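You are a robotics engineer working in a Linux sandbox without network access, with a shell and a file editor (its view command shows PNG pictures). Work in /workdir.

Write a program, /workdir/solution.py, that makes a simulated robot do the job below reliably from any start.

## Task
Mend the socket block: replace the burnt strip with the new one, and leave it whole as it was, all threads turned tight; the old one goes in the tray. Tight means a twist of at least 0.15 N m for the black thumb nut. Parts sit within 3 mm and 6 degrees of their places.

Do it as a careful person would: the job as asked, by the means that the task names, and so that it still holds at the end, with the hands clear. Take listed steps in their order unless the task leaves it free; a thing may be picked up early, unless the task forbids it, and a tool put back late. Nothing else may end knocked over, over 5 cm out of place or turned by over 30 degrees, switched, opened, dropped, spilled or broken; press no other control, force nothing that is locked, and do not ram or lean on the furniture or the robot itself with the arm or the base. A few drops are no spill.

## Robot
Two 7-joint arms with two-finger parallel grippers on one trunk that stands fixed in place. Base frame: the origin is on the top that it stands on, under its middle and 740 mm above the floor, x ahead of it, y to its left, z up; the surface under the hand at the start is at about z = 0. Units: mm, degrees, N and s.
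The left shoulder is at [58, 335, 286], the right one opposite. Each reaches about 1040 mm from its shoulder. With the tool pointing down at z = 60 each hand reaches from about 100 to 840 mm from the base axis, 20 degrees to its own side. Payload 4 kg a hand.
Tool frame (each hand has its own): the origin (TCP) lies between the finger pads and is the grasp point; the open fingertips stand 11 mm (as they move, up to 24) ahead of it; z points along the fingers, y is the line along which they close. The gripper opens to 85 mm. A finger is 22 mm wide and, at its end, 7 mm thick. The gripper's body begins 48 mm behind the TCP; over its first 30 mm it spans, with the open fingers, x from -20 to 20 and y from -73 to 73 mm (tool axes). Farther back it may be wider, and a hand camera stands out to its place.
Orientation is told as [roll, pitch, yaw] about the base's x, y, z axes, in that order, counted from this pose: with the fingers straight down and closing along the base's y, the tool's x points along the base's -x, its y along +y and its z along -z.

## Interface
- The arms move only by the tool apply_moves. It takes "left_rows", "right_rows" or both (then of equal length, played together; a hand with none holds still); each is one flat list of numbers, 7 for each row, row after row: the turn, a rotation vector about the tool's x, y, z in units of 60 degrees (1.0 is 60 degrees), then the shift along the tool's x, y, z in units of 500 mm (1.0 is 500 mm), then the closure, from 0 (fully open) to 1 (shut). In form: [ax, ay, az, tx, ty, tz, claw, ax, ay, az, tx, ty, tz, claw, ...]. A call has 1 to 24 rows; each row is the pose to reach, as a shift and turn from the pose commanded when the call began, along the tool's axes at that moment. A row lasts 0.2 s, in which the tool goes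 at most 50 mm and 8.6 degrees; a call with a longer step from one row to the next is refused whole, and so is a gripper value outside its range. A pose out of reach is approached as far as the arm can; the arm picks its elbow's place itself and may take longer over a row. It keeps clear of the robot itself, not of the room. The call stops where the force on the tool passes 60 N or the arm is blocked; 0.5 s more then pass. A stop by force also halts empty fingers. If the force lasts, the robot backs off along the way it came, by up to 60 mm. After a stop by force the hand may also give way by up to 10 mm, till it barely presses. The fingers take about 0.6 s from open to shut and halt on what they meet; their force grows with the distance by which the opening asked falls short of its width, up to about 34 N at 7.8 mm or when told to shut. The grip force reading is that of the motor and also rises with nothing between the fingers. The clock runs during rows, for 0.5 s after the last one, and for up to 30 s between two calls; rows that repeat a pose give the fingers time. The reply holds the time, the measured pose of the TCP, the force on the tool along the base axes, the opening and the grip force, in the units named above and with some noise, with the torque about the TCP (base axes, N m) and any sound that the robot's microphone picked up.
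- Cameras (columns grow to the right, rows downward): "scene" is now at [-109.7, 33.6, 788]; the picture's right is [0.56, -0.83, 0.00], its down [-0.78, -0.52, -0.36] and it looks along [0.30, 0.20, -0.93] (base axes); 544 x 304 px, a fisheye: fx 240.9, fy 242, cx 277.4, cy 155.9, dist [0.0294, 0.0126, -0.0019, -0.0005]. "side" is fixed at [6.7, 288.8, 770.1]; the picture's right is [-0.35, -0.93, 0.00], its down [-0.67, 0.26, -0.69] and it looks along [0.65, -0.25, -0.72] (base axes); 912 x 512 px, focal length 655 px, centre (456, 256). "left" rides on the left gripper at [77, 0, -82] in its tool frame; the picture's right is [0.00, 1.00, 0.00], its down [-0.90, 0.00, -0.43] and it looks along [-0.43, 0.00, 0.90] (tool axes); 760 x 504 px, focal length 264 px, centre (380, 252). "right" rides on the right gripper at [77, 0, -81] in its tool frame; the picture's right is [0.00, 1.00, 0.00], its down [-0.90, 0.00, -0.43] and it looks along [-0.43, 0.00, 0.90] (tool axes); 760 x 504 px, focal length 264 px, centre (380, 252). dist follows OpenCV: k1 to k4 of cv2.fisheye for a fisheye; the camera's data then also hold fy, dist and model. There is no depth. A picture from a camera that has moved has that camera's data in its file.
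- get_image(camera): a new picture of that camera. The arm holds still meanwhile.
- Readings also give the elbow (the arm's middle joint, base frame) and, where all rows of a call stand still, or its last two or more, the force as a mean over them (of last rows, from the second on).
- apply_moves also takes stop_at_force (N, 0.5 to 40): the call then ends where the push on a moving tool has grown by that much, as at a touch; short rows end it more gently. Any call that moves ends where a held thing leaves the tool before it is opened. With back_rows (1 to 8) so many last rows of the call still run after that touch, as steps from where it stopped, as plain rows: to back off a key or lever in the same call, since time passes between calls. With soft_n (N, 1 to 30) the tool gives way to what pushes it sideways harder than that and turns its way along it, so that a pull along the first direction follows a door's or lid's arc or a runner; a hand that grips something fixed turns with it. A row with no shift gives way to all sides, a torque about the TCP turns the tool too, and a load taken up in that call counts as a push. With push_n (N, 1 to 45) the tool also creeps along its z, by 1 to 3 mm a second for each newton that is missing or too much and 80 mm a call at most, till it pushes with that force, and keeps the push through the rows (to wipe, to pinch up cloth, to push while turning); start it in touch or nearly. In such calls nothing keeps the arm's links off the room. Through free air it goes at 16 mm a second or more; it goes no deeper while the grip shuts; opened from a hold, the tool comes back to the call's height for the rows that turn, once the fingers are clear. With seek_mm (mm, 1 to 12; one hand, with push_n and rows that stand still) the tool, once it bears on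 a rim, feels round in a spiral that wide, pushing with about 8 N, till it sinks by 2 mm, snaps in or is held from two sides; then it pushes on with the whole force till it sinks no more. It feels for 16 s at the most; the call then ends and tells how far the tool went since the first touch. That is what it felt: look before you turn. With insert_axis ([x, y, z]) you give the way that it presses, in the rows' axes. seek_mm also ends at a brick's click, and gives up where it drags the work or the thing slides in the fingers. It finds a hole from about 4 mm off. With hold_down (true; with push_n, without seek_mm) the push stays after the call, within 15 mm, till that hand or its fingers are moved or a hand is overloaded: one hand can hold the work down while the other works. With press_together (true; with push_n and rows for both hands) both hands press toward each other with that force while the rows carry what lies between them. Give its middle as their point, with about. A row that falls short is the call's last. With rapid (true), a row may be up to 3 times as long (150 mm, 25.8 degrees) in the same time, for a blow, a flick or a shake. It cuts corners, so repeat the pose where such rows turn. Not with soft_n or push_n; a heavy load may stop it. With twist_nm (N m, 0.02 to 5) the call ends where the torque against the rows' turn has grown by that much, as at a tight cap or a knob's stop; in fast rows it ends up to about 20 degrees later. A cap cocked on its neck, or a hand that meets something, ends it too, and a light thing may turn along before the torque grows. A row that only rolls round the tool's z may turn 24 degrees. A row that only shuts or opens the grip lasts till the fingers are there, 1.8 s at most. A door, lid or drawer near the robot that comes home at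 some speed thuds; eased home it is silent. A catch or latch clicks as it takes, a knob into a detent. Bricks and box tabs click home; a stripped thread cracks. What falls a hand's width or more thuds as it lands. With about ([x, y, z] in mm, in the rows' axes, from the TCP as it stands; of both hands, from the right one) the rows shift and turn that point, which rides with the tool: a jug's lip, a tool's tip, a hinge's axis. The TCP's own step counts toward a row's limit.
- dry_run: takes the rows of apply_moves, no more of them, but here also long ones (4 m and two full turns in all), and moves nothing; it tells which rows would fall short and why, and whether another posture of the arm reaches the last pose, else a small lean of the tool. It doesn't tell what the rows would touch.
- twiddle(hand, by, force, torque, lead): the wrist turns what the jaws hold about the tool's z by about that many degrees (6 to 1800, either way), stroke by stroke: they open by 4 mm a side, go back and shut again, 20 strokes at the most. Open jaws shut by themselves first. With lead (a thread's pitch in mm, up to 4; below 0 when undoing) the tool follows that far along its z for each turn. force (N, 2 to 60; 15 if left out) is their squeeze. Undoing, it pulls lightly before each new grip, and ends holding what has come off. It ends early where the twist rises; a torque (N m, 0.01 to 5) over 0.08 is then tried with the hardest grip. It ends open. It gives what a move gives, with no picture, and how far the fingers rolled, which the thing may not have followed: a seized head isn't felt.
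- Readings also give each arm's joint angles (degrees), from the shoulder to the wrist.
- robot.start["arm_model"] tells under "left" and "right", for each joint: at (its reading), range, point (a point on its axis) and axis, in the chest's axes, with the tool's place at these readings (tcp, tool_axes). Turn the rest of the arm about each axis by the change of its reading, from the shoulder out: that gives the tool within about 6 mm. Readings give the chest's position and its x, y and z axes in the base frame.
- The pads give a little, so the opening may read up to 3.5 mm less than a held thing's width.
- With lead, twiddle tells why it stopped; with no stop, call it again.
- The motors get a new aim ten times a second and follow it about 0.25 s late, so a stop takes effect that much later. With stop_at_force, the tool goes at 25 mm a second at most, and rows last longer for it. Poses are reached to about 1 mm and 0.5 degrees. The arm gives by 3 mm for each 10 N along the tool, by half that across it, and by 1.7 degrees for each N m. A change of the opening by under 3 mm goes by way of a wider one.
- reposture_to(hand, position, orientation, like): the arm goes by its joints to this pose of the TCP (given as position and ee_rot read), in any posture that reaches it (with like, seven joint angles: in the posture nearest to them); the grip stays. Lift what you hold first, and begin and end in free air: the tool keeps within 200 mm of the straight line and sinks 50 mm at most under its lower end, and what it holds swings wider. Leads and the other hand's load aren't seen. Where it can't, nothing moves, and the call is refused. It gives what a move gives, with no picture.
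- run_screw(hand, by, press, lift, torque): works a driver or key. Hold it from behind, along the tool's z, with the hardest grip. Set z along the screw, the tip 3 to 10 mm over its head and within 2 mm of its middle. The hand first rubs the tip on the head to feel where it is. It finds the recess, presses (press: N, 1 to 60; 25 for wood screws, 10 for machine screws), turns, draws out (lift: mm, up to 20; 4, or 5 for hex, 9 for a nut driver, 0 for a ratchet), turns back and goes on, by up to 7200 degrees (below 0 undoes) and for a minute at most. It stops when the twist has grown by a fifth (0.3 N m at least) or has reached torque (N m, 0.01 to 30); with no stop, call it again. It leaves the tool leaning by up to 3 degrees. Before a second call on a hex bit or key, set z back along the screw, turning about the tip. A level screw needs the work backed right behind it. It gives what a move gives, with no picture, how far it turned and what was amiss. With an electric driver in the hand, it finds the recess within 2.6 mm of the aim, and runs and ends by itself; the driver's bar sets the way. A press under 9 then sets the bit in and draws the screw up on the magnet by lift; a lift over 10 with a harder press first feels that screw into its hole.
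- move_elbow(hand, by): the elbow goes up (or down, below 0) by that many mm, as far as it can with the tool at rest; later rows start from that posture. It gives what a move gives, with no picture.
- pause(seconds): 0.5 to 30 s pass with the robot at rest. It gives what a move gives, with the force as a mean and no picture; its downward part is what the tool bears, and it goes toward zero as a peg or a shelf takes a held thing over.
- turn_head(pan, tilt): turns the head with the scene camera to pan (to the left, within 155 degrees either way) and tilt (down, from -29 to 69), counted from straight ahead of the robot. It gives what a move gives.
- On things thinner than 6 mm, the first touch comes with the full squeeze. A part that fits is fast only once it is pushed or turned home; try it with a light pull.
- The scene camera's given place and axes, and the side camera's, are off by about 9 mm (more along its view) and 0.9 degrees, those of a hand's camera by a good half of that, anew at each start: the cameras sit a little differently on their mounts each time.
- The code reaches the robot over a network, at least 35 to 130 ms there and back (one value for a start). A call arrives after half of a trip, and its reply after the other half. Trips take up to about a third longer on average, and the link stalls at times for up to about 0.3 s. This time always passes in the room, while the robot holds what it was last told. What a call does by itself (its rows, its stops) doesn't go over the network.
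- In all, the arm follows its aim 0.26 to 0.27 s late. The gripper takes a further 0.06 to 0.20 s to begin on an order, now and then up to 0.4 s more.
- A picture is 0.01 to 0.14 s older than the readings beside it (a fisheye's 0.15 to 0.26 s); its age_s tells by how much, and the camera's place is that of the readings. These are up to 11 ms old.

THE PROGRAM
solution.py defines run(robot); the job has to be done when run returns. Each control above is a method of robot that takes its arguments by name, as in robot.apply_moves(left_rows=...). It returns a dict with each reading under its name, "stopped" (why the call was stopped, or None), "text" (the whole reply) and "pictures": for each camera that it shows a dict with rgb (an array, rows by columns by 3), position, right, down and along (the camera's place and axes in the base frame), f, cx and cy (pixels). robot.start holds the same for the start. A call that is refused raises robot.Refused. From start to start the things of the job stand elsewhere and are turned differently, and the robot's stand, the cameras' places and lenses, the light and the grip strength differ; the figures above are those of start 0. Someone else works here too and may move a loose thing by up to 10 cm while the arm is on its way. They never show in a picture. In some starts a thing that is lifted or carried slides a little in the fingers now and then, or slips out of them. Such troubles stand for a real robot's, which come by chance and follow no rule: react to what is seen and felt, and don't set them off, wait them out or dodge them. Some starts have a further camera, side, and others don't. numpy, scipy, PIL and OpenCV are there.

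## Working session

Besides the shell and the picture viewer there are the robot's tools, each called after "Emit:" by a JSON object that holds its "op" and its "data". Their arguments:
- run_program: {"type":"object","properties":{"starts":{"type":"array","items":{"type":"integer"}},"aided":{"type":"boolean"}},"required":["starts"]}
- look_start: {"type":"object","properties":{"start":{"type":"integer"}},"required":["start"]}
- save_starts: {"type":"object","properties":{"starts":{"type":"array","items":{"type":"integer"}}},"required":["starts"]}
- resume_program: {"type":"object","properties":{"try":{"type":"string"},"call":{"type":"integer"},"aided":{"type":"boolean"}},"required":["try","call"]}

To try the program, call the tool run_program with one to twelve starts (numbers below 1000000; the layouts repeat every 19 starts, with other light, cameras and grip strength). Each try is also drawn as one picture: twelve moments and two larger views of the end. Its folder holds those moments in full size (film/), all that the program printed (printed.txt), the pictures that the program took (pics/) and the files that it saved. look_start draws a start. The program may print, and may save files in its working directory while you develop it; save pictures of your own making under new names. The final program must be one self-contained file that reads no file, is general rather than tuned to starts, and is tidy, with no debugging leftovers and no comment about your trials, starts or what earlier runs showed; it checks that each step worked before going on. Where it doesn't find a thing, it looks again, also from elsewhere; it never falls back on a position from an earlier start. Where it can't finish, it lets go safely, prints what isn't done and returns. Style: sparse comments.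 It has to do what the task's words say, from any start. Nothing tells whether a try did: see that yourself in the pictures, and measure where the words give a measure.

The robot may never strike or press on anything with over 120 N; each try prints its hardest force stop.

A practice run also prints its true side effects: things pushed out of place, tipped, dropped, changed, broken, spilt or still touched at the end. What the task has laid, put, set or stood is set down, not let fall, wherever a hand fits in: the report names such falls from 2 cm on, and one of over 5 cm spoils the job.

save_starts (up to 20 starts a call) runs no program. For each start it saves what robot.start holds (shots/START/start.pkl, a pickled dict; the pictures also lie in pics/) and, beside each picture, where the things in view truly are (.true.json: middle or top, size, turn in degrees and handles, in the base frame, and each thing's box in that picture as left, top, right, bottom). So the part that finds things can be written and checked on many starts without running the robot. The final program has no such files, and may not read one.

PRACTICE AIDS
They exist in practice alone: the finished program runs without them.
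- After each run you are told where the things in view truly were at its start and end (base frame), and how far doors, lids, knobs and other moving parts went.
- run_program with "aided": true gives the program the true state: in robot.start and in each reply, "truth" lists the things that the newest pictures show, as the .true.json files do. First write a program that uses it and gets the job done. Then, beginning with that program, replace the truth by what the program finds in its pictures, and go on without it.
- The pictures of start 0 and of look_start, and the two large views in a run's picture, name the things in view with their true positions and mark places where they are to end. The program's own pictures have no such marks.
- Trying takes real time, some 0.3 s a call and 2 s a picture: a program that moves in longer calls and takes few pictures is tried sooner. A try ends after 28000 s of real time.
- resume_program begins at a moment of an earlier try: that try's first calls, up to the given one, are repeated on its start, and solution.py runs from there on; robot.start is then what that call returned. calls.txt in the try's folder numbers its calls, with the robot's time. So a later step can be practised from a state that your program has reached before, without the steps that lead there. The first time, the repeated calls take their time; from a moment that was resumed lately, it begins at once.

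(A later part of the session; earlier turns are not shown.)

```bash
cd /workdir && cat src/c_sight.py
```

```text
# ---------------------------------------------------------------- seeing

# Which of a thing's own three shifts and three turns a fit may change.
LYING, LEVELLED, TILTED, FREE, SUNK = [0, 1, 5], [0, 1, 2, 5], [0, 1, 2, 4, 5], [0, 1, 2, 3, 4, 5], [1, 2]


def ramp(value, low, high):
    return np.clip((value - low) / (high - low), 0, 1)


def finger_hulls(width):
    tip, half = tip_ahead(width), width / 2
    pad = [(x, half + y, tip - z) for x in (-11, 11) for y, z in ((0, 0), (7.5, 0), (0, 38), (14, 38))]
    links = [(x, half + y, tip - z) for x in (-18, 18) for y, z in ((0, 38), (20, 40), (28, 52))]
    links += [(x, y, z) for x in (-20, 20) for y, z in ((0, -85), (46 + width / 4, -58), (45, -100))]
    return [np.array(hull) * (1, side, 1) for hull in (pad, links) for side in (-1, 1)] + [box(44, 70, -55, -100)]


class Shot:
    """A picture and its camera. Colours are counted from that of the wood in it."""

    def __init__(self, picture):
        self.given = Pose(picture['position'], np.array([picture[axis] for axis in ('right', 'down', 'along')]).T)
        self.camera = self.given
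        self.focal = np.array([picture['f'], picture.get('fy', picture['f'])])
        self.centre = np.array([picture['cx'], picture['cy']]) - .5
        self.fisheye = picture['dist'] if picture.get('model') == 'fisheye' else None
        rgb = np.float32(picture['rgb']) + 4
        sample = np.log(rgb[::4, ::4].reshape(-1, 3))
        sample = sample[sample[:, 1] > np.log(40)]
        tint, wood = sample - sample[:, 1:2], np.array([.14, 0, -.3])
        for within in (.16, .1, .08):
            near = norm(tint - wood) < within
            wood = np.median(tint[near], axis=0)
        self.rgb = rgb / np.float32(np.exp(wood + np.median(sample[near, 1])))
        self.seen, self.maps = np.ones(rgb.shape[:2], bool), {}

    def colour(self, name):
        if name not in self.maps:
            r, g, b = np.moveaxis(self.rgb, 2, 0)

            def pin():
                around = cv2.morphologyEx(self.rgb, cv2.MORPH_CLOSE, np.ones((21, 21)))
                return (ramp(1 - g / around[..., 1], .1, .6) * ramp(around[..., 1], .75, .9)
                        * ramp(around[..., 2] / around[..., 0], 1.15, 1.3) * ramp(b / r, 1.05, 1.2))
            self.maps[name] = {
                'red': lambda: ramp(r / g, 1.2, 2.2) * ramp(b / g, .7, .95),
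                'brass': lambda: ramp(b / g, .85, .55) * ramp(r / g, 1.8, 1.3),
                'orange': lambda: ramp(r - g, .08, .22) * ramp(b / g, 1.25, 1.1),
                'grey': lambda: ramp(b / r, 1.08, 1.35),
                'paper': lambda: ramp(b / r, 1.08, 1.3) * ramp(g, .9, 1.15),
                'white': lambda: ramp(b / r, 1.08, 1.3) * ramp(g, 1.1, 1.4),
                'slate': lambda: ramp(b / r, 1.1, 1.45) * ramp(g, .12, .26) * ramp(g, .9, .7),
                'black': lambda: ramp(2.5 * r - 1.5 * b, .6, .25) * ramp(g, .9, .65),
                'scorched': lambda: ramp(b / r, 1.25, .95) * ramp(r, .65, .5),
                'wood': lambda: ramp(np.hypot(np.log(r / g), np.log(b / g)), .24, .16) * ramp(g, .45, .6),
                'light': lambda: g, 'pin': pin}[name]()
        return self.maps[name]

    def pixels(self, points):
        local = self.camera.local(points)
        if self.fisheye is None:
            return local[..., :2] / np.maximum(local[..., 2:], 1e-3) * self.focal + self.centre
        out = norm(local[..., :2])[..., None] + 1e-9
        angle = np.arctan2(out, local[..., 2:])
        return local[..., :2] / out * angle * np.polyval([*self.fisheye[::-1], 1], angle ** 2) * self.focal + self.centre

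    def around(self, corners, margin, stride=1):
        """The pixels, as columns and rows, of the box around these points."""
        pixels, size = self.pixels(corners), self.seen.shape[::-1]
        low, high = (np.clip(end, 0, size).astype(int) for end in (pixels.min(0) - margin, pixels.max(0) + margin))
        return np.mgrid[low[0]:high[0]:stride, low[1]:high[1]:stride].reshape(2, -1).T

    def depth(self, pieces, pose, pixels):
        """How many pixels deep inside the outline of the pieces each pixel lies."""
        rays, depth = (pixels - self.centre) / self.focal, np.full(len(pixels), -99.)
        for corners, solid in pieces:
            planes = ConvexHull(np.vstack([self.camera.local(pose.at(corners)), np.zeros(3)])).equations
            sides = planes[np.abs(planes[:, 3]) < 1e-6]
            sides = sides / norm(sides[:, :2])[:, None] * self.focal[0]
            outside = (sides[:, :2] @ rays.T + sides[:, 2:3]).max(0)
            depth = np.maximum(depth, -outside) if solid else np.minimum(depth, outside)
        return depth

    def hide(self, corners, pose, margin=2):
        pixels = self.around(pose.at(corners), margin)
        column, row = pixels[self.depth([(corners, 1)], pose, pixels) > -margin].T
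        self.seen[row, column] = False

    def sample(self, colour, points):
        """The colour's strength at these points of the room, and whether they are in view."""
        pixels = np.float32(self.pixels(points).clip(-9, 9999))
        return [cv2.remap(np.float32(image), pixels, None, cv2.INTER_LINEAR)
                for image in (self.colour(colour) * self.seen, self.seen)]


def fit(looks, shots, pose, ways, blurs=(3., 1.5, .7)):
    """Moves the pose till the looks cover their colours in the shots."""
    def moved(x):
        change = np.zeros(6)
        change[ways] = x
        return pose @ Pose(change[:3], spin(change[3:]))
    x = np.zeros(len(ways))
    for blur in blurs:
        bands = []
        for look, shot in product(looks, shots):
            pixels = shot.around(moved(x).at(look.corners), 4 * blur, 1 + int(blur / 1.4))
            pixels = pixels[np.abs(shot.depth(look.pieces, moved(x), pixels)) < 2.5 * blur + 1]
            pixels = pixels[shot.seen[pixels[:, 1], pixels[:, 0]]]
            image = cv2.GaussianBlur(shot.colour(look.colour), (0, 0), blur)
            bands.append((look, shot, pixels, image[pixels[:, 1], pixels[:, 0]]))

        def misfit(x):
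            return np.concatenate([expit(shot.depth(look.pieces, moved(x), pixels) / (.6 * blur + .15)) - seen
                                   for look, shot, pixels, seen in bands] + [.05 * x])
        x = least_squares(misfit, x, bounds=(-50, 50), loss='soft_l1', f_scale=.25, x_scale='jac', ftol=1e-4,
                          max_nfev=10).x
    return moved(x)


def agreement(look, shots, pose):
    """How well, from 0 to 1, the look and its border match the colour, and what share of it is in view."""
    samples, shown = [], 0
    for shot in shots:
        pixels = shot.around(pose.at(look.corners), 5)
        depth = shot.depth(look.pieces, pose, pixels)
        near = shot.seen[pixels[:, 1], pixels[:, 0]] & (depth > -4)
        samples.append((depth[near], shot.colour(look.colour)[pixels[near, 1], pixels[near, 0]]))
        spread = np.linspace(look.corners.min(0), look.corners.max(0), 20)[None]
        shown = max(shown, shot.sample(look.colour, pose.at(spread))[1].mean())
    depth, image = np.hstack(samples)
    both = np.array([expit(depth / .4), image])
    inside, border = (2 * a @ b / max(a @ a + b @ b, 1) for a, b in (both, 1 - both[:, depth < 4]))
    return min(inside, border + .15), shown


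def plan(look, heading, step, border):
    """The look as it shows from straight above, less a border that has to be free of its colour."""
    size = int((norm(look.corners[:, :2]).max() + border) / step) + 2
    image = np.zeros((2 * size + 1, 2 * size + 1), np.uint8)
    for corners, solid in look.pieces:
        points = np.int32((flat(np.zeros(3), heading).at(corners)[:, :2] / step + size) * 16)
        cv2.fillConvexPoly(image, cv2.convexHull(points), solid, shift=4)
    zone = cv2.dilate(image, cv2.getStructuringElement(cv2.MORPH_ELLIPSE, (2 * round(border / step) + 1,) * 2))
    return np.float32(image / image.sum() - (zone - image) / min(image.sum(), (zone - image).sum()))


def overhead(colour, shots, points):
    """The colour's strength at a grid of points, as a mean over the shots that show them."""
    strength, seen = np.sum([shot.sample(colour, points) for shot in shots], axis=0)
    return strength / np.maximum(seen, 1)


def square(radius, step):
    line = np.arange(-radius, radius + step, step)
    return np.dstack([*np.meshgrid(line, line), np.zeros((len(line), len(line)))])


def sightings(looks, shots, middle, radius, step, count=4, period=180):
    """The likeliest level poses for the looks within the radius, the best first."""
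    reach, border = max(norm(look.corners[:, :2]).max() for look in looks), 3 * step
    offsets = square(radius + reach + border, step)
    maps = [overhead(look.colour, shots, middle + offsets + UP * look.corners[:, 2].max()) for look in looks]
    best, turn = np.full(maps[0].shape, -9.), np.zeros(maps[0].shape)
    for heading in np.arange(0, period, np.degrees(2.5 * step / reach)):
        score = np.mean([cv2.filter2D(image, -1, plan(look, heading, step, border), borderType=cv2.BORDER_CONSTANT)
                         for look, image in zip(looks, maps)], axis=0)
        best, turn = np.maximum(best, score), np.where(score > best, heading, turn)
    best[norm(offsets) > radius] = -9
    for _ in range(count):
        at = np.unravel_index(best.argmax(), best.shape)
        if best[at] > .1:
            yield flat(middle + offsets[at], turn[at])
        best[norm(offsets - offsets[at]) < 12 * step] = -9


def confirm(kind, shots, guess, ways=LYING):
    """The thing's pose next to the guess, and how surely it is there."""
    marks = kind.showing(guess)
    pose = fit(marks, shots, guess, ways)
    match, shown = agreement(marks[0], shots, pose)
    return pose, match * ramp(shown, .3, .6)


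def find(kind, shots, near, radius, others=(), ways=LYING):
    """The pose of such a thing within the radius, on the same level and none of the others; or None."""
    pose, sure = confirm(kind, shots, near, ways)
    if sure > .78 and norm((pose.p - near.p)[:2]) < 6:
        return pose
    found = []
    for guess in sightings(kind.looks, shots, near.p, radius, kind.step):
        if all(norm((guess.p - other.p)[:2]) > 15 for other in others):
            guess = flat(guess.p, near.heading + wrap(guess.heading - near.heading, kind.period))
            pose, sure = confirm(kind, shots, guess, ways)
            if sure > .7:
                found.append((sure - norm(pose.p - near.p) / 3000, pose))
    return max(found, key=lambda entry: entry[0])[1] if found else None


def find_tipped(kind, shots, near, radius, others, least=.75):
    """The pose of such a thing that lies tipped over within the radius of the point; or None."""
    found = []
    for turn, marks in kind.tipped:
        lie = Pose(np.zeros(3), spin(turn))
        lie = lie.moved(-kind.foot(lie))
        for guess in sightings([look.placed(lie) for look in marks], shots[:1], near, radius, kind.step, period=360):
            if all(norm((guess.p - other.p)[:2]) > 20 for other in others):
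                pose = fit(marks, shots, fit(marks, shots[:1], guess @ lie, FREE, (5., 2.5)), FREE)
                match, shown = agreement(marks[0], shots, pose)
                # A bare outline has to match much better than marks do, and counts for less.
                if (match > (least if marks[1:] else .93) and shown > .6 and abs(pose.tilt - norm(turn)) < 32
                        and norm(kind.foot(pose) - guess.p) < 40):
                    found.append((match + len(marks), pose if pose.tilt > 6 else flat(pose.p, pose.heading)))
    return max(found, key=lambda entry: entry[0])[1] if found else None


def collar_up(shots, nut):
    """Whether what seems a nut's top is its underside, where the collar shades the ring around it."""
    ring = spin(np.outer(range(0, 360, 15), UP))[None, :, 0]
    inner, outer = (np.median(overhead('light', shots, nut.at(ring * radius + UP * 15))) for radius in (5.8, 9.6))
    return outer < .92 * inner


def rough_blocks(shots):
    """Where the block may be, going by its orange cover and white outlets; each points away from the robot."""
    looks = [SHELL.repeated([UP * BASE_TOP]), Look('paper', *FACE.repeated(SEATS).pieces)]
    for pose in sightings(looks, shots, AHEAD * 300, 900, 4., 2):
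        yield flat(pose.p, bearing(pose.p) + wrap(pose.heading - bearing(pose.p), 180))


def find_leaflet(shots, block):
    """The standing leaflet's pose, going by the edge of its front on the table; or None."""
    edge = [Look(colour, (box(420, 36, 0) + ACROSS * v, 1)) for colour, v in (('paper', -18), ('wood', 18))]
    found = []
    for foot in sightings(edge, shots, block.p, 600, 6., period=360):
        pose = fit([LEAFLET], shots, foot @ Pose(-ACROSS * 96), LYING, (8., 4., 2.))
        if overhead('wood', shots, pose.at([[(-230, 70, 0), (230, 70, 0)]])).max() > .4:
            found.append((agreement(LEAFLET, shots, pose)[0], pose))
    sure, pose = max(found, key=lambda entry: entry[0], default=(0, None))
    return pose if sure > .7 else None


def bare_wood(shots, block):
    """A test of whether the shots show nothing but wood at given points."""
    radius, step = 500, 2.
    points = block.at(square(radius, step) + UP * BOARD_TOP / 2)
    wood = np.max([shot.sample('wood', points)[0] for shot in shots], axis=0)
    wood = cv2.medianBlur(np.uint8(wood > .5), 5)

    def bare(points):
        column, row = ((block.local(points)[:, :2] + radius) / step).astype(int).clip(0, len(wood) - 1).T
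        return wood[row, column] > 0
    return bare


class Eyes:
    def __init__(self, rig):
        self.rig, self.leaflet = rig, None
        self.first = {name: Shot(picture) for name, picture in rig.robot.start['pictures'].items()}
        self.mounts = {arm: Pose(np.zeros(3)) for arm in rig.arms}
        for arm in rig.arms:
            self.prepare(self.first[arm.side], arm)

    def picture(self, camera):
        return Shot(self.rig.ask('get_image', camera=camera)['pictures'][camera])

    def shoot(self, arm):
        self.rig.call('pause', seconds=.5)
        return self.prepare(self.picture(arm.side), arm)

    def prepare(self, shot, arm):
        shot.camera = shot.given @ self.mounts[arm]
        for corners in finger_hulls(arm.width):
            shot.hide(corners, arm.pose)
        if self.leaflet is not None:
            shot.hide(LEAFLET.corners, self.leaflet, 6)
        return shot

    def calibrate(self, arm, shots, block):
        """Works out how the camera sits on its hand, and where the block is, from the outlets' pin holes."""
        pins, marks = np.array([(0, -8, 18), (0, 8, 18)]), []
        for shot, seat in product(shots, SEATS):
            outlet = find(OUTLET, [shot], block @ flat(seat), 25, ways=LEVELLED)
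            if outlet is not None:
                marks.append((shot, pins + seat, shot.pixels(outlet.at(pins))))
        if len(marks) < 10:
            raise Setback('the outlets do not show well enough')

        def misfit(x):
            for shot in shots:
                shot.camera = shot.given @ Pose(x[:3], spin(x[3:6]))
            pose = block @ flat(x[6:9], x[9])
            misses = [(shot.pixels(pose.at(points)) - pixels).ravel() for shot, points, pixels in marks]
            return np.concatenate([*misses, [.5 * x[8]]])
        x = least_squares(misfit, np.zeros(10), loss='soft_l1', f_scale=.3).x
        if np.median(np.abs(misfit(x))) > .5:
            raise Setback('the views of the block do not agree')
        self.mounts[arm] = Pose(x[:3], spin(x[3:6]))
        return block @ flat(x[6:9], x[9])
```

```bash
cd /workdir && sed -n 1,500p src/d_job.py
```

```text
# ---------------------------------------------------------------- moving about

class Mover:
    def __init__(self, robot):
        self.rig = Rig(robot)
        self.worker, self.helper = self.rig.arms
        self.solids = {'table': Solid(box(6000, 6000, 0, -100), 0)}
        self.parts, self.load, self.block, self.wall = [], None, None, None

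    def obstacles(self, without=()):
        return ([solid for name, solid in self.solids.items() if name not in without]
                + [part.solid() for part in self.parts if part.pose and part not in (*without, self.load)])

    def gap(self, arm, q, solids, load=None):
        balls = arm.balls(q, arm.opening if load is None else arm.width)
        if load is not None:
            balls = np.vstack([balls, placed(arm.forward(q)[0], load)])
        other = self.rig.other(arm)
        gaps = [solid.gap(balls) for solid in solids] + [apart(balls, other.balls(other.q, other.width)) - 8]
        return -1e3 if arm is self.helper and self.wall.gap(balls) < 0 else min(gaps)

    def passes(self, arm, postures, solids, load=None, margin=6., ends=()):
        """Whether the arm keeps the margin all along, or as much of it as it has at the given ends."""
        if not postures:
            return False
        margin = min([margin] + [self.gap(arm, postures[end], solids) - 1.5 for end in ends])
        return all(self.gap(arm, q, solids, load) >= margin for q in postures)

    def posture(self, arm, pose, solids=None, margin=0.):
        solids = self.obstacles() if solids is None else solids
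        for swivel in (0, -20, 20, -40, 40):
            q = arm.solve(pose, swivel)
            if q is not None and self.gap(arm, q, solids) >= margin:
                return q
        return None

    def travel(self, arm, pose, goal=None):
        """Takes the empty hand to a pose in free air: in straight lines if it can, else by its joints."""
        solids = self.obstacles()
        goal = self.posture(arm, pose, solids) if goal is None else goal
        if goal is None:
            raise Setback(f'the {arm.side} arm has no room for a pose')

        def raised(start):
            return start.moved(UP * max(0, 120 - start.p[2]))
        for stops in ([pose], [raised(arm.aim), raised(pose), pose]):
            postures = arm.trace(arm.q, [arm.aim, *through([arm.aim, *stops], 15, 6)])
            if postures and np.abs(postures[-1] - goal).max() < 40 and self.passes(arm, postures, solids, ends=(0, -1)):
                for stop in stops:
                    if norm(stop.p - arm.aim.p) > 1 or stop is pose:
                        arm.go(stop)
                return
        leave, swings = self.detour(arm, pose, goal, solids)
        arm.go(leave)
        for q in swings:
            arm.swing(q)
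        arm.go(pose, 25)

    def detour(self, arm, pose, goal, solids):
        """A pose to draw back to, and postures to swing through from there to a clear approach of the goal."""
        def clear(a, b):
            return self.passes(arm, list(np.linspace(a, b, 2 + int(np.abs(b - a).max() / 2))), solids, margin=20)
        firsts, lasts = (list(self.exits(arm, *end, solids)) for end in ((arm.aim, arm.q), (pose, goal)))
        for (_, last), (leave, first) in product(lasts, firsts):
            if clear(first, last):
                return leave, [last]
        folded = self.resting(arm, goal)
        for via in (folded, *np.random.default_rng(0).normal((2 * folded + arm.q + goal) / 4, 18, (60, 7))):
            if arm.allowed(via):
                leave = next((leave for leave, first in firsts if clear(via, first)), None)
                last = leave and next((last for _, last in lasts if clear(via, last)), None)
                if last is not None:
                    return leave, [via, last]
        raise Setback(f'the {arm.side} arm has no clear way')

    def exits(self, arm, pose, q, solids):
        """Poses that a clear, straight move up and inward leads to, with their postures."""
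        outward, sideways = arm.wrist(pose) * (1, 1, 0), self.block.R[:, 1] * np.sign(self.block.local(pose.p)[1])
        for up, aside in ((0, 0), (60, 0), (130, 0), (60, 40), (130, 70)):
            back = outward / norm(outward) * np.clip(norm(outward) - 660, 0, up / 3)
            away = pose.moved(UP * up - back - sideways * aside)
            postures = arm.trace(q, [pose] + between(pose, away, 15))
            if self.passes(arm, postures, solids, ends=(0,)):
                yield away, postures[-1]

    def resting(self, arm, q):
        """A folded posture, high up and turned a little inward of the block's line."""
        inward = -np.sign(self.block.local(arm.shoulder)[1] - self.block.local(self.rig.other(arm).shoulder)[1])
        turn = (self.block.heading + 12 * inward) * arm.axes[0, 2]
        return np.array([turn, 4, 0, 70, 0, 106, np.clip(q[6], -140, 140)])

    def rest(self, arm):
        q = self.resting(arm, arm.q)
        if np.abs(arm.q - q).max() > 3:
            self.travel(arm, arm.forward(q)[0], q)

    def back_off(self, arm, by=45.):
        for way in (UP * by, UP * by * .7 - arm.aim.R[:, 2] * by, -arm.aim.R[:, 2] * by):
            if arm.trace(arm.q, between(arm.aim, arm.aim.moved(way), 10)):
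                break
        arm.shift(way, 20)


# ---------------------------------------------------------------- keeping track of the things

class Finder(Mover):
    def __init__(self, robot):
        super().__init__(robot)
        self.eyes = Eyes(self.rig)
        self.nuts = [Part(NUT, u, 0, COVER_TOP) for u in STUDS]
        self.outlets = [Part(OUTLET, *seat) for seat in SEATS]
        self.cover = Part(COVER, 0, 0, BASE_TOP)
        self.burnt, self.new = (Part(kind, 0, CHANNEL, BASE_TOP) for kind in (BURNT, NEW))
        self.tray = Part(TRAY, 0, 0, 0)
        self.parts = [*self.nuts, *self.outlets, self.cover, self.burnt, self.new, self.tray]
        self.candidates = (guess for shots in self.glimpses() for guess in rough_blocks(shots))
        self.survey, self.bare = [], None

    def glimpses(self):
        yield list(self.eyes.first.values())
        for pan in (0, 45, -45):
            self.rig.call('turn_head', pan=pan, tilt=55)
            yield [self.eyes.picture('scene'), *map(self.eyes.shoot, self.rig.arms)]

    def share_work(self):
        self.worker, self.helper = sorted(self.rig.arms, key=lambda arm: norm(arm.shoulder - self.block.p))
        # The room beyond the helper's shoulder is unknown, so that arm stays on this side of it.
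        outer = self.block.local(self.helper.shoulder)[1]
        self.wall = Solid(self.block.at(box(6000, 200, 2000) + ACROSS * (outer + np.sign(outer) * 175)), 0)
        self.wall.margin = min(0, self.wall.gap(self.helper.balls(self.helper.q, 85)) - 5)
        self.helper.shift(UP * max(0, 400 - self.helper.pose.p[2]))
        self.rest(self.helper)

    def find_block(self):
        guess = next(self.candidates, None)
        if guess is None:
            raise Stuck('the socket block does not show')
        self.block = guess
        self.solids['unseen'] = Solid(self.block.at(box(900, 900, 80)))
        self.share_work()

        def glance(place, heading, lean):
            self.travel(self.worker, self.block @ Pose(place, tool(heading, lean)))
            return self.eyes.shoot(self.worker)
        wide = [glance((-150, 40, 260), 0, 20), glance((20, 30, 230), -10, 35)]
        block = find(BLOCK, wide[1:], self.block, 100, ways=LEVELLED)
        if block is None:
            raise Setback('the socket block is not where it seemed to be')
        self.block = flat(block.p * (1, 1, 0), block.heading)
        close = [glance(*view) for view in (((-10, 0, 120), 0, 20), ((0, 20, 110), -80, 0),
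                                            ((-20, 0, 110), 0, 0), ((0, -20, 110), 80, 0))]
        self.survey = wide + close
        self.move_block(self.eyes.calibrate(self.worker, self.survey, self.block))
        for part in (*self.nuts, *self.outlets, self.cover, self.burnt):
            part.pose, part.steady = self.block @ part.home, True

    def look_round(self):
        self.eyes.leaflet = leaflet = find_leaflet(self.survey, self.block)
        if leaflet:
            self.solids['leaflet'] = Solid(leaflet.at(LEAFLET.corners), 8)
            for shot in self.survey:
                shot.hide(LEAFLET.corners, leaflet, 6)
        else:
            self.solids['leaflet'] = Solid(self.block.at(box(600, 200, 265) + ACROSS * (BOARD[0, 1] - 140)))
        self.solids.pop('unseen', None)
        self.bare = bare_wood(self.survey, self.block)
        self.search(self.tray, self.block.at((BOARD[0, 0] / 2, BOARD[:, 1].mean(), 0)))
        self.search(self.new, self.block.at((BOARD[1, 0] / 2, BOARD[:, 1].mean(), 0)), self.survey[1::-1])

    def move_block(self, block):
        """Takes note of the block's pose; what sits on it goes along."""
        for part in self.parts:
            if part.pose and self.on_block(part):
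                part.pose = block @ self.block.inverse() @ part.pose
        self.block = block

        def solid(corners, u=0., v=0., margin=1.5):
            return Solid(block.at(corners + (u, v, 0)), margin)
        self.solids.update(board=solid(box(*(BOARD[1] - BOARD[0]), BOARD_TOP), *BOARD.mean(0), 0),
                           cleats=solid(box(320, 76, 16)), base=solid(box(300, 56, 37)),
                           cord=solid(box(150, 90, 28), -135, 35))
        self.solids.update({f'stud {u}': solid(box(18, 18, STUD_TOP), u) for u in STUDS})

    def on_block(self, part):
        u, v, z = self.block.local(part.pose.p)
        return abs(u) < 150 and abs(v) < 29 and z > BASE_TOP - 4

    def at_home(self, part, pose=None):
        off = (self.block @ part.home).inverse() @ (pose or part.pose)
        top = off.p[2] + abs(off.R[2, 0]) * part.kind.size[0] / 2
        high = {COVER: 7, BURNT: 8, NEW: 3.5}.get(part.kind, 2.5)
        return norm(off.p[:2]) < 3 and -4 < top < high and max(off.tilt, abs(wrap(off.heading, part.kind.period))) < 8

    def check_block(self):
        kind = BLOCK if all(map(self.at_home, self.outlets)) else BASE
        for distance in (240, 320, 240):
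            shot = self.view(self.block.at(UP * BASE_TOP), distance, self.block.heading, (17, 35, 0))
            block = find(kind, [shot], self.block, 150)
            if block is not None:
                shift = norm(block.p - self.block.p)
                self.move_block(block)
                if shift < 15 and distance < 300:
                    return
        raise Setback(f'the {kind.name} does not show well')

    def view(self, point, distance, heading=None, leans=(0, 17, 35, 50, 65), aside=0):
        """Takes a picture from where the worker's camera sees the point clear of the fingers."""
        arm = self.worker
        if arm.opening < 85:
            arm.grip(85.)
        azimuth = arm.azimuth(point)
        headings = [azimuth, azimuth - 30, azimuth + 30] if heading is None else [heading, azimuth]
        for back, heading, lean, side in product((distance, distance + 70), headings, leans, {aside, -aside}):
            R = tool(heading, lean)
            ray = R @ spin(-ACROSS * (17 if distance < 200 else 24)) @ UP
            pose = Pose(point - ray * back - R @ (77, side, -82), R)
            q = self.posture(arm, pose, margin=15)
            if q is not None:
                self.travel(arm, pose, q)
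                return self.eyes.shoot(arm)
        raise Blind('there is no place to look from')

    def look_at(self, kind, pose, aside=0):
        top, turn = pose.at(UP * kind.size[2]), wrap(pose.heading - self.block.heading, 180)
        if not kind.long:
            return self.view(top, 165, self.block.heading, aside=aside)
        return self.view(top, 240, self.block.heading + turn * (abs(turn) < 40), (17, 35, 50, 65, 0), aside)

    def others(self, part):
        return [other.pose for other in self.parts if other.kind is part.kind and other is not part]

    def study(self, part, guess):
        """Looks for the part next to the guess from two sides, which tell its height too. True if it is there."""
        kind, others, guess = part.kind, self.others(part), part.kind.upright(guess)
        shots = [self.look_at(kind, guess)]
        rough = (find(kind, shots, guess, 60, others, TILTED if kind.long else LEVELLED)
                 or find_tipped(kind, shots, guess.p, 60, others, .6))
        if rough is None:
            return False
        rough = kind.upright(rough)
        if norm((rough.p - guess.p)[:2]) > 30:
            shots = [self.look_at(kind, rough)]
        pose = self.measure(part, [*shots, self.look_at(kind, rough, 60)], rough)
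        if pose:
            part.pose, part.steady = pose, True
        return pose is not None

    def measure(self, part, shots, rough):
        """The part's pose in these shots: at home, level on table or board, or however else it lies; or None."""
        kind = part.kind
        pose, sure = confirm(kind, shots, rough, TILTED if kind.long else LEVELLED)

        def resting(z):
            return confirm(kind, shots, flat((*pose.p[:2], self.block.p[2] + z), pose.heading))[0]
        if sure < .68 or not -6 < pose.p[2] < 70:
            pose = None
        elif self.at_home(part, pose):
            return resting(part.home.p[2])
        rests = [z for z in (0, BOARD_TOP) if pose and abs(pose.p[2] - self.block.p[2] - z) < 2.5 and pose.tilt < 1.5]
        pose = resting(*rests) if rests else find_tipped(kind, shots, rough.p, 20, self.others(part)) or pose
        if pose and kind is NUT and pose.tilt < 45 and collar_up(shots, pose):
            return pose @ Pose(UP * 17, spin(AHEAD * 180))
        return pose

    def search(self, part, near, shots=()):
        """Looks for the part in the given shots, then in new ones, ever farther from the point."""
        kind, near, others = part.kind, near * (1, 1, 0), self.others(part)
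        places = sorted(self.block.at(list(product((-260, 0, 260), (-110, 140), [0]))), key=lambda p: norm(p - near))
        for source in (*shots, near, *places):
            with suppress(Blind):
                shot = source if isinstance(source, Shot) else self.view(source, 300)
                middle = shot.camera.p * (1, 1, 0) + UP * BOARD_TOP
                for guess in sightings(kind.looks, [shot], middle, 450, kind.step):
                    pose, sure = confirm(kind, [shot], guess, LEVELLED)
                    if (sure > .55 and abs(pose.p[2] - 20) < 45
                            and all(norm((pose.p - other.p)[:2]) > 15 for other in others) and self.study(part, pose)):
                        return
                pose = find_tipped(kind, [shot], middle, 260, others, .55)
                if pose and self.study(part, pose):
                    return
        raise Setback(f'the {kind.name} does not show anywhere')

    def confirmed(self, part, shot, within):
        """The part's pose in the shot if it is that near to where it should be; else None."""
        pose, sure = confirm(part.kind, [shot], part.pose)
        corners = box(*part.kind.size) if part.kind is not NUT else np.zeros((1, 3))
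        return pose if sure > .65 and norm(pose.at(corners) - part.pose.at(corners)).max() < within else None

    def locate(self, part):
        pose = part.steady and self.confirmed(part, self.look_at(part.kind, part.pose), 5)
        if pose:
            part.pose = pose
        elif not self.study(part, part.pose):
            self.search(part, part.pose.p)


# ---------------------------------------------------------------- taking and putting

class Handler(Finder):
    def __init__(self, robot):
        super().__init__(robot)
        self.carrier = self.held = self.holding = None
        self.tried = []

    def floor(self, points):
        """The height of the one bare, level surface under all these points, or None."""
        inset = board_inset(self.block, points)
        if not self.bare(points).all():
            return None
        return BOARD_TOP if inset.min() > 4 else 0. if inset.max() < -4 else None

    def spot(self, part, spare=24, farthest=715):
        """Where the part is put aside: the nearest bare place that the hand reaches well."""
        if part.spot:
            return part.spot
        kind = part.kind
        lean = self.plan_strokes(part)[0] if kind is NUT else 0
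        taken = self.obstacles(('table', 'board', part))
        taken += [other.solid(other.spot) for other in self.parts if other.spot and other is not part]
        length, width = kind.size[0] + spare, max(kind.size[1] + spare, kind.opening + 30)
        room = np.array([(x, y, 8, 4) for x in np.linspace(-length / 2, length / 2, int(length // 10) + 1)
                         for y in np.linspace(-width / 2, width / 2, int(width // 10) + 1)])
        side = np.sign(self.block.local(self.worker.shoulder)[1])

        def cost(place):
            return norm(place - part.home.p[:2]) + 150 * (place[1] * side < 80)
        for u, v in sorted(product(range(-300, 301, 10), range(-300, 301, 10)), key=cost):
            spot = self.block @ flat((u, v, 0))
            z = self.floor(spot.at(room[:, :3]))
            if z is None:
                continue
            spot = spot.moved(UP * z)
            reach = norm(self.worker.wrist(pinch(spot.p, self.usual_heading(kind, spot.p), lean, 20, kind.held)))
            if 290 < reach < farthest and all(solid.gap(placed(spot, room)) > 0 for solid in taken):
                part.spot = spot
                return spot
        raise Setback(f'there is no room to put down the {kind.name}')

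    def parked(self, part):
        return norm(part.pose.p - self.spot(part).p) < 12 and part.pose.tilt < 6

    def usual_heading(self, kind, point):
        return self.worker.azimuth(point) if kind is NUT else self.block.heading

    def tool_for(self, kind, held, target, heading=None):
        """The tool pose that brings the held part to the target, by the symmetry nearest to the heading."""
        pose = target @ held.inverse()
        turn = wrap((self.usual_heading(kind, target.p) if heading is None else heading) - facing(pose))
        return pose.turned(turn - wrap(turn, kind.period), target.p)

    def choose_grip(self, part, pose, target, leans=(0, 12), slack=0.):
        kind, arm = part.kind, self.worker
        seated = norm(pose.p - self.block.at(part.home.p)) < 8
        solids = [] if seated else self.obstacles((part,))
        usual = self.usual_heading(kind, pose.p)
        headings = [usual + off for off in (0, -30, 30, -60, 60, 90)] if kind is NUT else \
            sorted((pose.heading, pose.heading + 180), key=lambda h: abs(wrap(h - usual)))
        for lean, heading in product(leans, headings):
            for point in sorted(pose.at(np.outer(kind.grips, AHEAD)), key=lambda p: norm(p - arm.shoulder)):
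                grip = pinch(point, heading, lean, kind.clear, kind.held)
                there = self.tool_for(kind, grip.inverse() @ pose, target)
                outward = arm.wrist(grip) / norm(arm.wrist(grip)) * slack
                if (abs(wrap(heading - arm.azimuth(point))) < 125
                        and all(solid.gap(placed(grip, hand_balls(kind.opening))) > 0 for solid in solids)
                        and all(arm.solve(end.moved(UP * up)) is not None
                                for end in (grip.moved(outward), there) for up in (0, 45))):
                    return grip, point
        return None

    def reach_for(self, arm, part, grip, opening, away=UP * 45, goal=None):
        arm.opening = opening
        self.travel(arm, grip.moved(away), goal)
        arm.settle(grip.moved(away * .4), 1.)
        if not self.confirmed(part, self.eyes.shoot(arm), 5 if arm is self.worker else 15):
            part.steady = False
            raise Setback(f'the {part.kind.name} is no longer where it was')
        self.descend(arm, part, grip)

    def descend(self, arm, part, grip):
        if not arm.go(arm.corrected(grip), 5, stop_at_force=8):
            if norm(arm.pose.p - grip.p) > 1:
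                arm.go(arm.corrected(grip))
        elif norm(arm.pose.p - grip.p) > 2.5:
            part.steady = False
            raise Setback('the fingers met something on their way down')

    def close_on(self, arm, part, point, spare=4):
        arm.grip(0.)
        part.steady = False
        if not part.kind.fills(arm.width, spare):
            raise Setback(f'the fingers did not close on the {part.kind.name}')
        self.note_hold(arm, part, point)

    def note_hold(self, arm, part, point):
        """The pads square the part up and centre it."""
        across = arm.pose.R[:, 1]
        pose = part.kind.squared(part.pose, across, point)
        pose = pose.moved(across * (across @ (arm.pose.p - pose.p)))
        self.carrier, self.load, self.held = arm, part, arm.pose.inverse() @ pose

    def take(self, part, target, leans=(0, 12)):
        choice = (part.kind.long or part.pose.tilt < 1) and self.choose_grip(part, part.pose, target, leans)
        if not choice:
            self.rescue(part)
            raise Setback(f'the {part.kind.name} lay awkwardly')
        self.reach_for(self.worker, part, choice[0], part.kind.opening)
        self.close_on(self.worker, part, choice[1])

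    def untried(self, grip):
        return not any(norm(grip.p - old.p) < 15 and norm(rotvec(grip.R.T @ old.R)) < 12 for old in self.tried)

    def awkward_grips(self, part):
        """Pinches that fit round the part however it lies: their cost, pose, lean and opening."""
        kind, arm, pose = part.kind, self.worker, part.pose
        firm, around = self.obstacles((part, 'cord', 'cleats')), self.obstacles((part, 'table', 'board'))
        body, lowest = pose.at(kind.balls[:, :3]), 3 if kind in (NEW, BURNT) else kind.clear
        for turn, lean, along in product(range(0, 360, max(kind.sides, 30)), (0, 20, -20, 40, 68), (0, -.28, .28)):
            across = pose.R @ spin(UP * turn)[:, 1]
            heading, opening = bearing(across) - 90, np.ptp(body @ across) + 22
            astray = abs(wrap(heading - arm.azimuth(pose.p)))
            point = flat(kind.foot(pose), heading).at(AHEAD * along * kind.size[0])
            for clear in np.arange(lowest, 40, 3) if astray < 125 and abs(across[2]) < .5 else ():
                grip = pinch(point, heading, lean, clear, kind.held)
                hand, between_pads = placed(grip, hand_balls(opening)), grip.local(body)
                if min(solid.gap(hand) for solid in firm) > 0:
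                    bite = np.mean((np.abs(between_pads[:, 0]) < 12) & (between_pads[:, 2] < tip_ahead(kind.held) + 1))
                    if bite * kind.size[0] > 7 and self.untried(grip) and arm.solve(grip.moved(UP * 45)) is not None:
                        room = min(5, *(solid.gap(hand) for solid in around))
                        yield (abs(lean) / 4 + 20 * abs(along) + 40 * abs(across[2]) + astray / 20 - room - 20 * bite,
                               grip, lean, opening)
                    break

    def plan_rescue(self, part):
        """A pinch, and the tool pose that stands the part on its spot as nearly upright as the hand can lean."""
        kind, arm, solids, options = part.kind, self.worker, self.obstacles((part,)), []
        if part.pose.tilt > 60:
            with suppress(Setback):
                self.spot(part, 70, 620)
        spot = self.spot(part)
        for cost, grip, lean, opening in self.awkward_grips(part):
            upright = lean - 30 - wrap(angle_about(-grip.R[:, 1], part.pose.R[:, 2], UP) - 30)
            options += [(cost + (last - upright) ** 2 / 60 + abs(last) / 20, grip, last, opening)
                        for last in {np.clip(upright, -most, 66) for most in range(28, 61, 4)} | {lean}]
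        for _, grip, last, opening in sorted(options, key=lambda option: option[0]):
            held = grip.inverse() @ kind.squared(part.pose, grip.R[:, 1], kind.foot(part.pose))
            q = self.posture(arm, grip, self.obstacles((part, 'cord', 'cleats')), -2)
            ends = [Pose(spot.p, tool(spot.heading + turn, last)) for turn in range(0, 360, max(kind.sides, 30))]
            ends = [end.moved(spot.p - kind.foot(end @ held)) for end in ends if q is not None]
            for end in sorted(ends, key=lambda end: abs(wrap(facing(end) - facing(grip)))
                              + 2 * abs(wrap((end @ held).heading - spot.heading, kind.period))):
                if (all(solid.gap(placed(end, hand_balls(opening))) > -4 * (solid.margin == 0) for solid in solids)
                        and self.lowest_way(arm, q, grip, end, placed(held, kind.balls), solids, 10)):
                    return grip, q, opening, end
        self.tried.clear()
        raise Setback(f'the hand can not get at the {kind.name}')

    def rescue(self, part):
        """Puts a part that lies hemmed in or tipped over on a bare spot."""
        arm, part.spot = self.worker, None
        grip, q, opening, end = self.plan_rescue(part)
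        self.tried.append(grip)
        self.reach_for(arm, part, grip, opening, goal=arm.trace(q, between(grip, grip.moved(UP * 45), 15))[-1])
        self.close_on(arm, part, part.kind.foot(part.pose), opening - part.kind.held - 6)
        self.set_down(arm, end)
        self.tried.clear()

    def lowest_way(self, arm, q, start, end, load, solids, jump=12):
        """The corners of the way that keeps the part in hand lowest, stepping over what lies between; or None."""
        bottoms = np.array([placed(pose, load)[:, 2].min() - 4 for pose in (start, end)])
        a, b = start.moved(-UP * bottoms[0]), end.moved(-UP * bottoms[1])
        aside = self.block.R[:, 1] * (self.block.R[:, 1] @ (b.p - a.p))
        balls = np.vstack([load, hand_balls(arm.width)]) + (0, 0, 0, 5)
        routes = []
        for stops in ([a, b], [a, a.moved(aside), b], [a, b.moved(-aside), b]):
            level = [a, *through(stops, 4, 2)]
            swept = np.array([placed(pose, balls) for pose in level])
            needed = np.max([solid.rise(swept) for solid in solids], axis=0)
            needed[[0, -1]] = np.maximum(needed[[0, -1]], bottoms + 6)
            needed = np.ceil(maximum_filter1d(needed, 3) / 9) * 9
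            heights = np.minimum(np.maximum.accumulate(needed), np.maximum.accumulate(needed[::-1])[::-1])
            steps = np.diff(heights, prepend=0, append=0) != 0
            way = [pose.moved(UP * height) for pose, height, bend in zip(level, heights, steps[1:] | steps[:-1])
                   if bend or norm(pose.p - stops[1].p) < .01]
            if heights.max() < 100:
                routes += [((heights + more).sum(), [pose.moved(UP * more) for pose in way]) for more in (0, 12, 30)]
        for _, way in sorted(routes, key=lambda route: route[0]):
            rise, across = between(start, way[0], 15), through(way, 12, 4)
            postures = all(map(arm.reaches, way)) and arm.trace(q, rise + across + between(way[-1], end, 15))
            if (postures and np.abs(np.diff(postures, axis=0)).max() < jump
                    and self.passes(arm, postures[len(rise):len(rise) + len(across)], solids, load, 3)):
                return way
        return None

    def carry(self, arm, end):
        """Lifts the held part and carries it low, to above where the tool pose puts it."""
        way = self.lowest_way(arm, arm.q, arm.pose, end, placed(self.held, self.load.kind.balls), self.obstacles())
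        if way is None:
            raise Setback(f'there is no way to carry the {self.load.kind.name}')
        if not self.comes_free(arm):
            self.let_go(arm)
```

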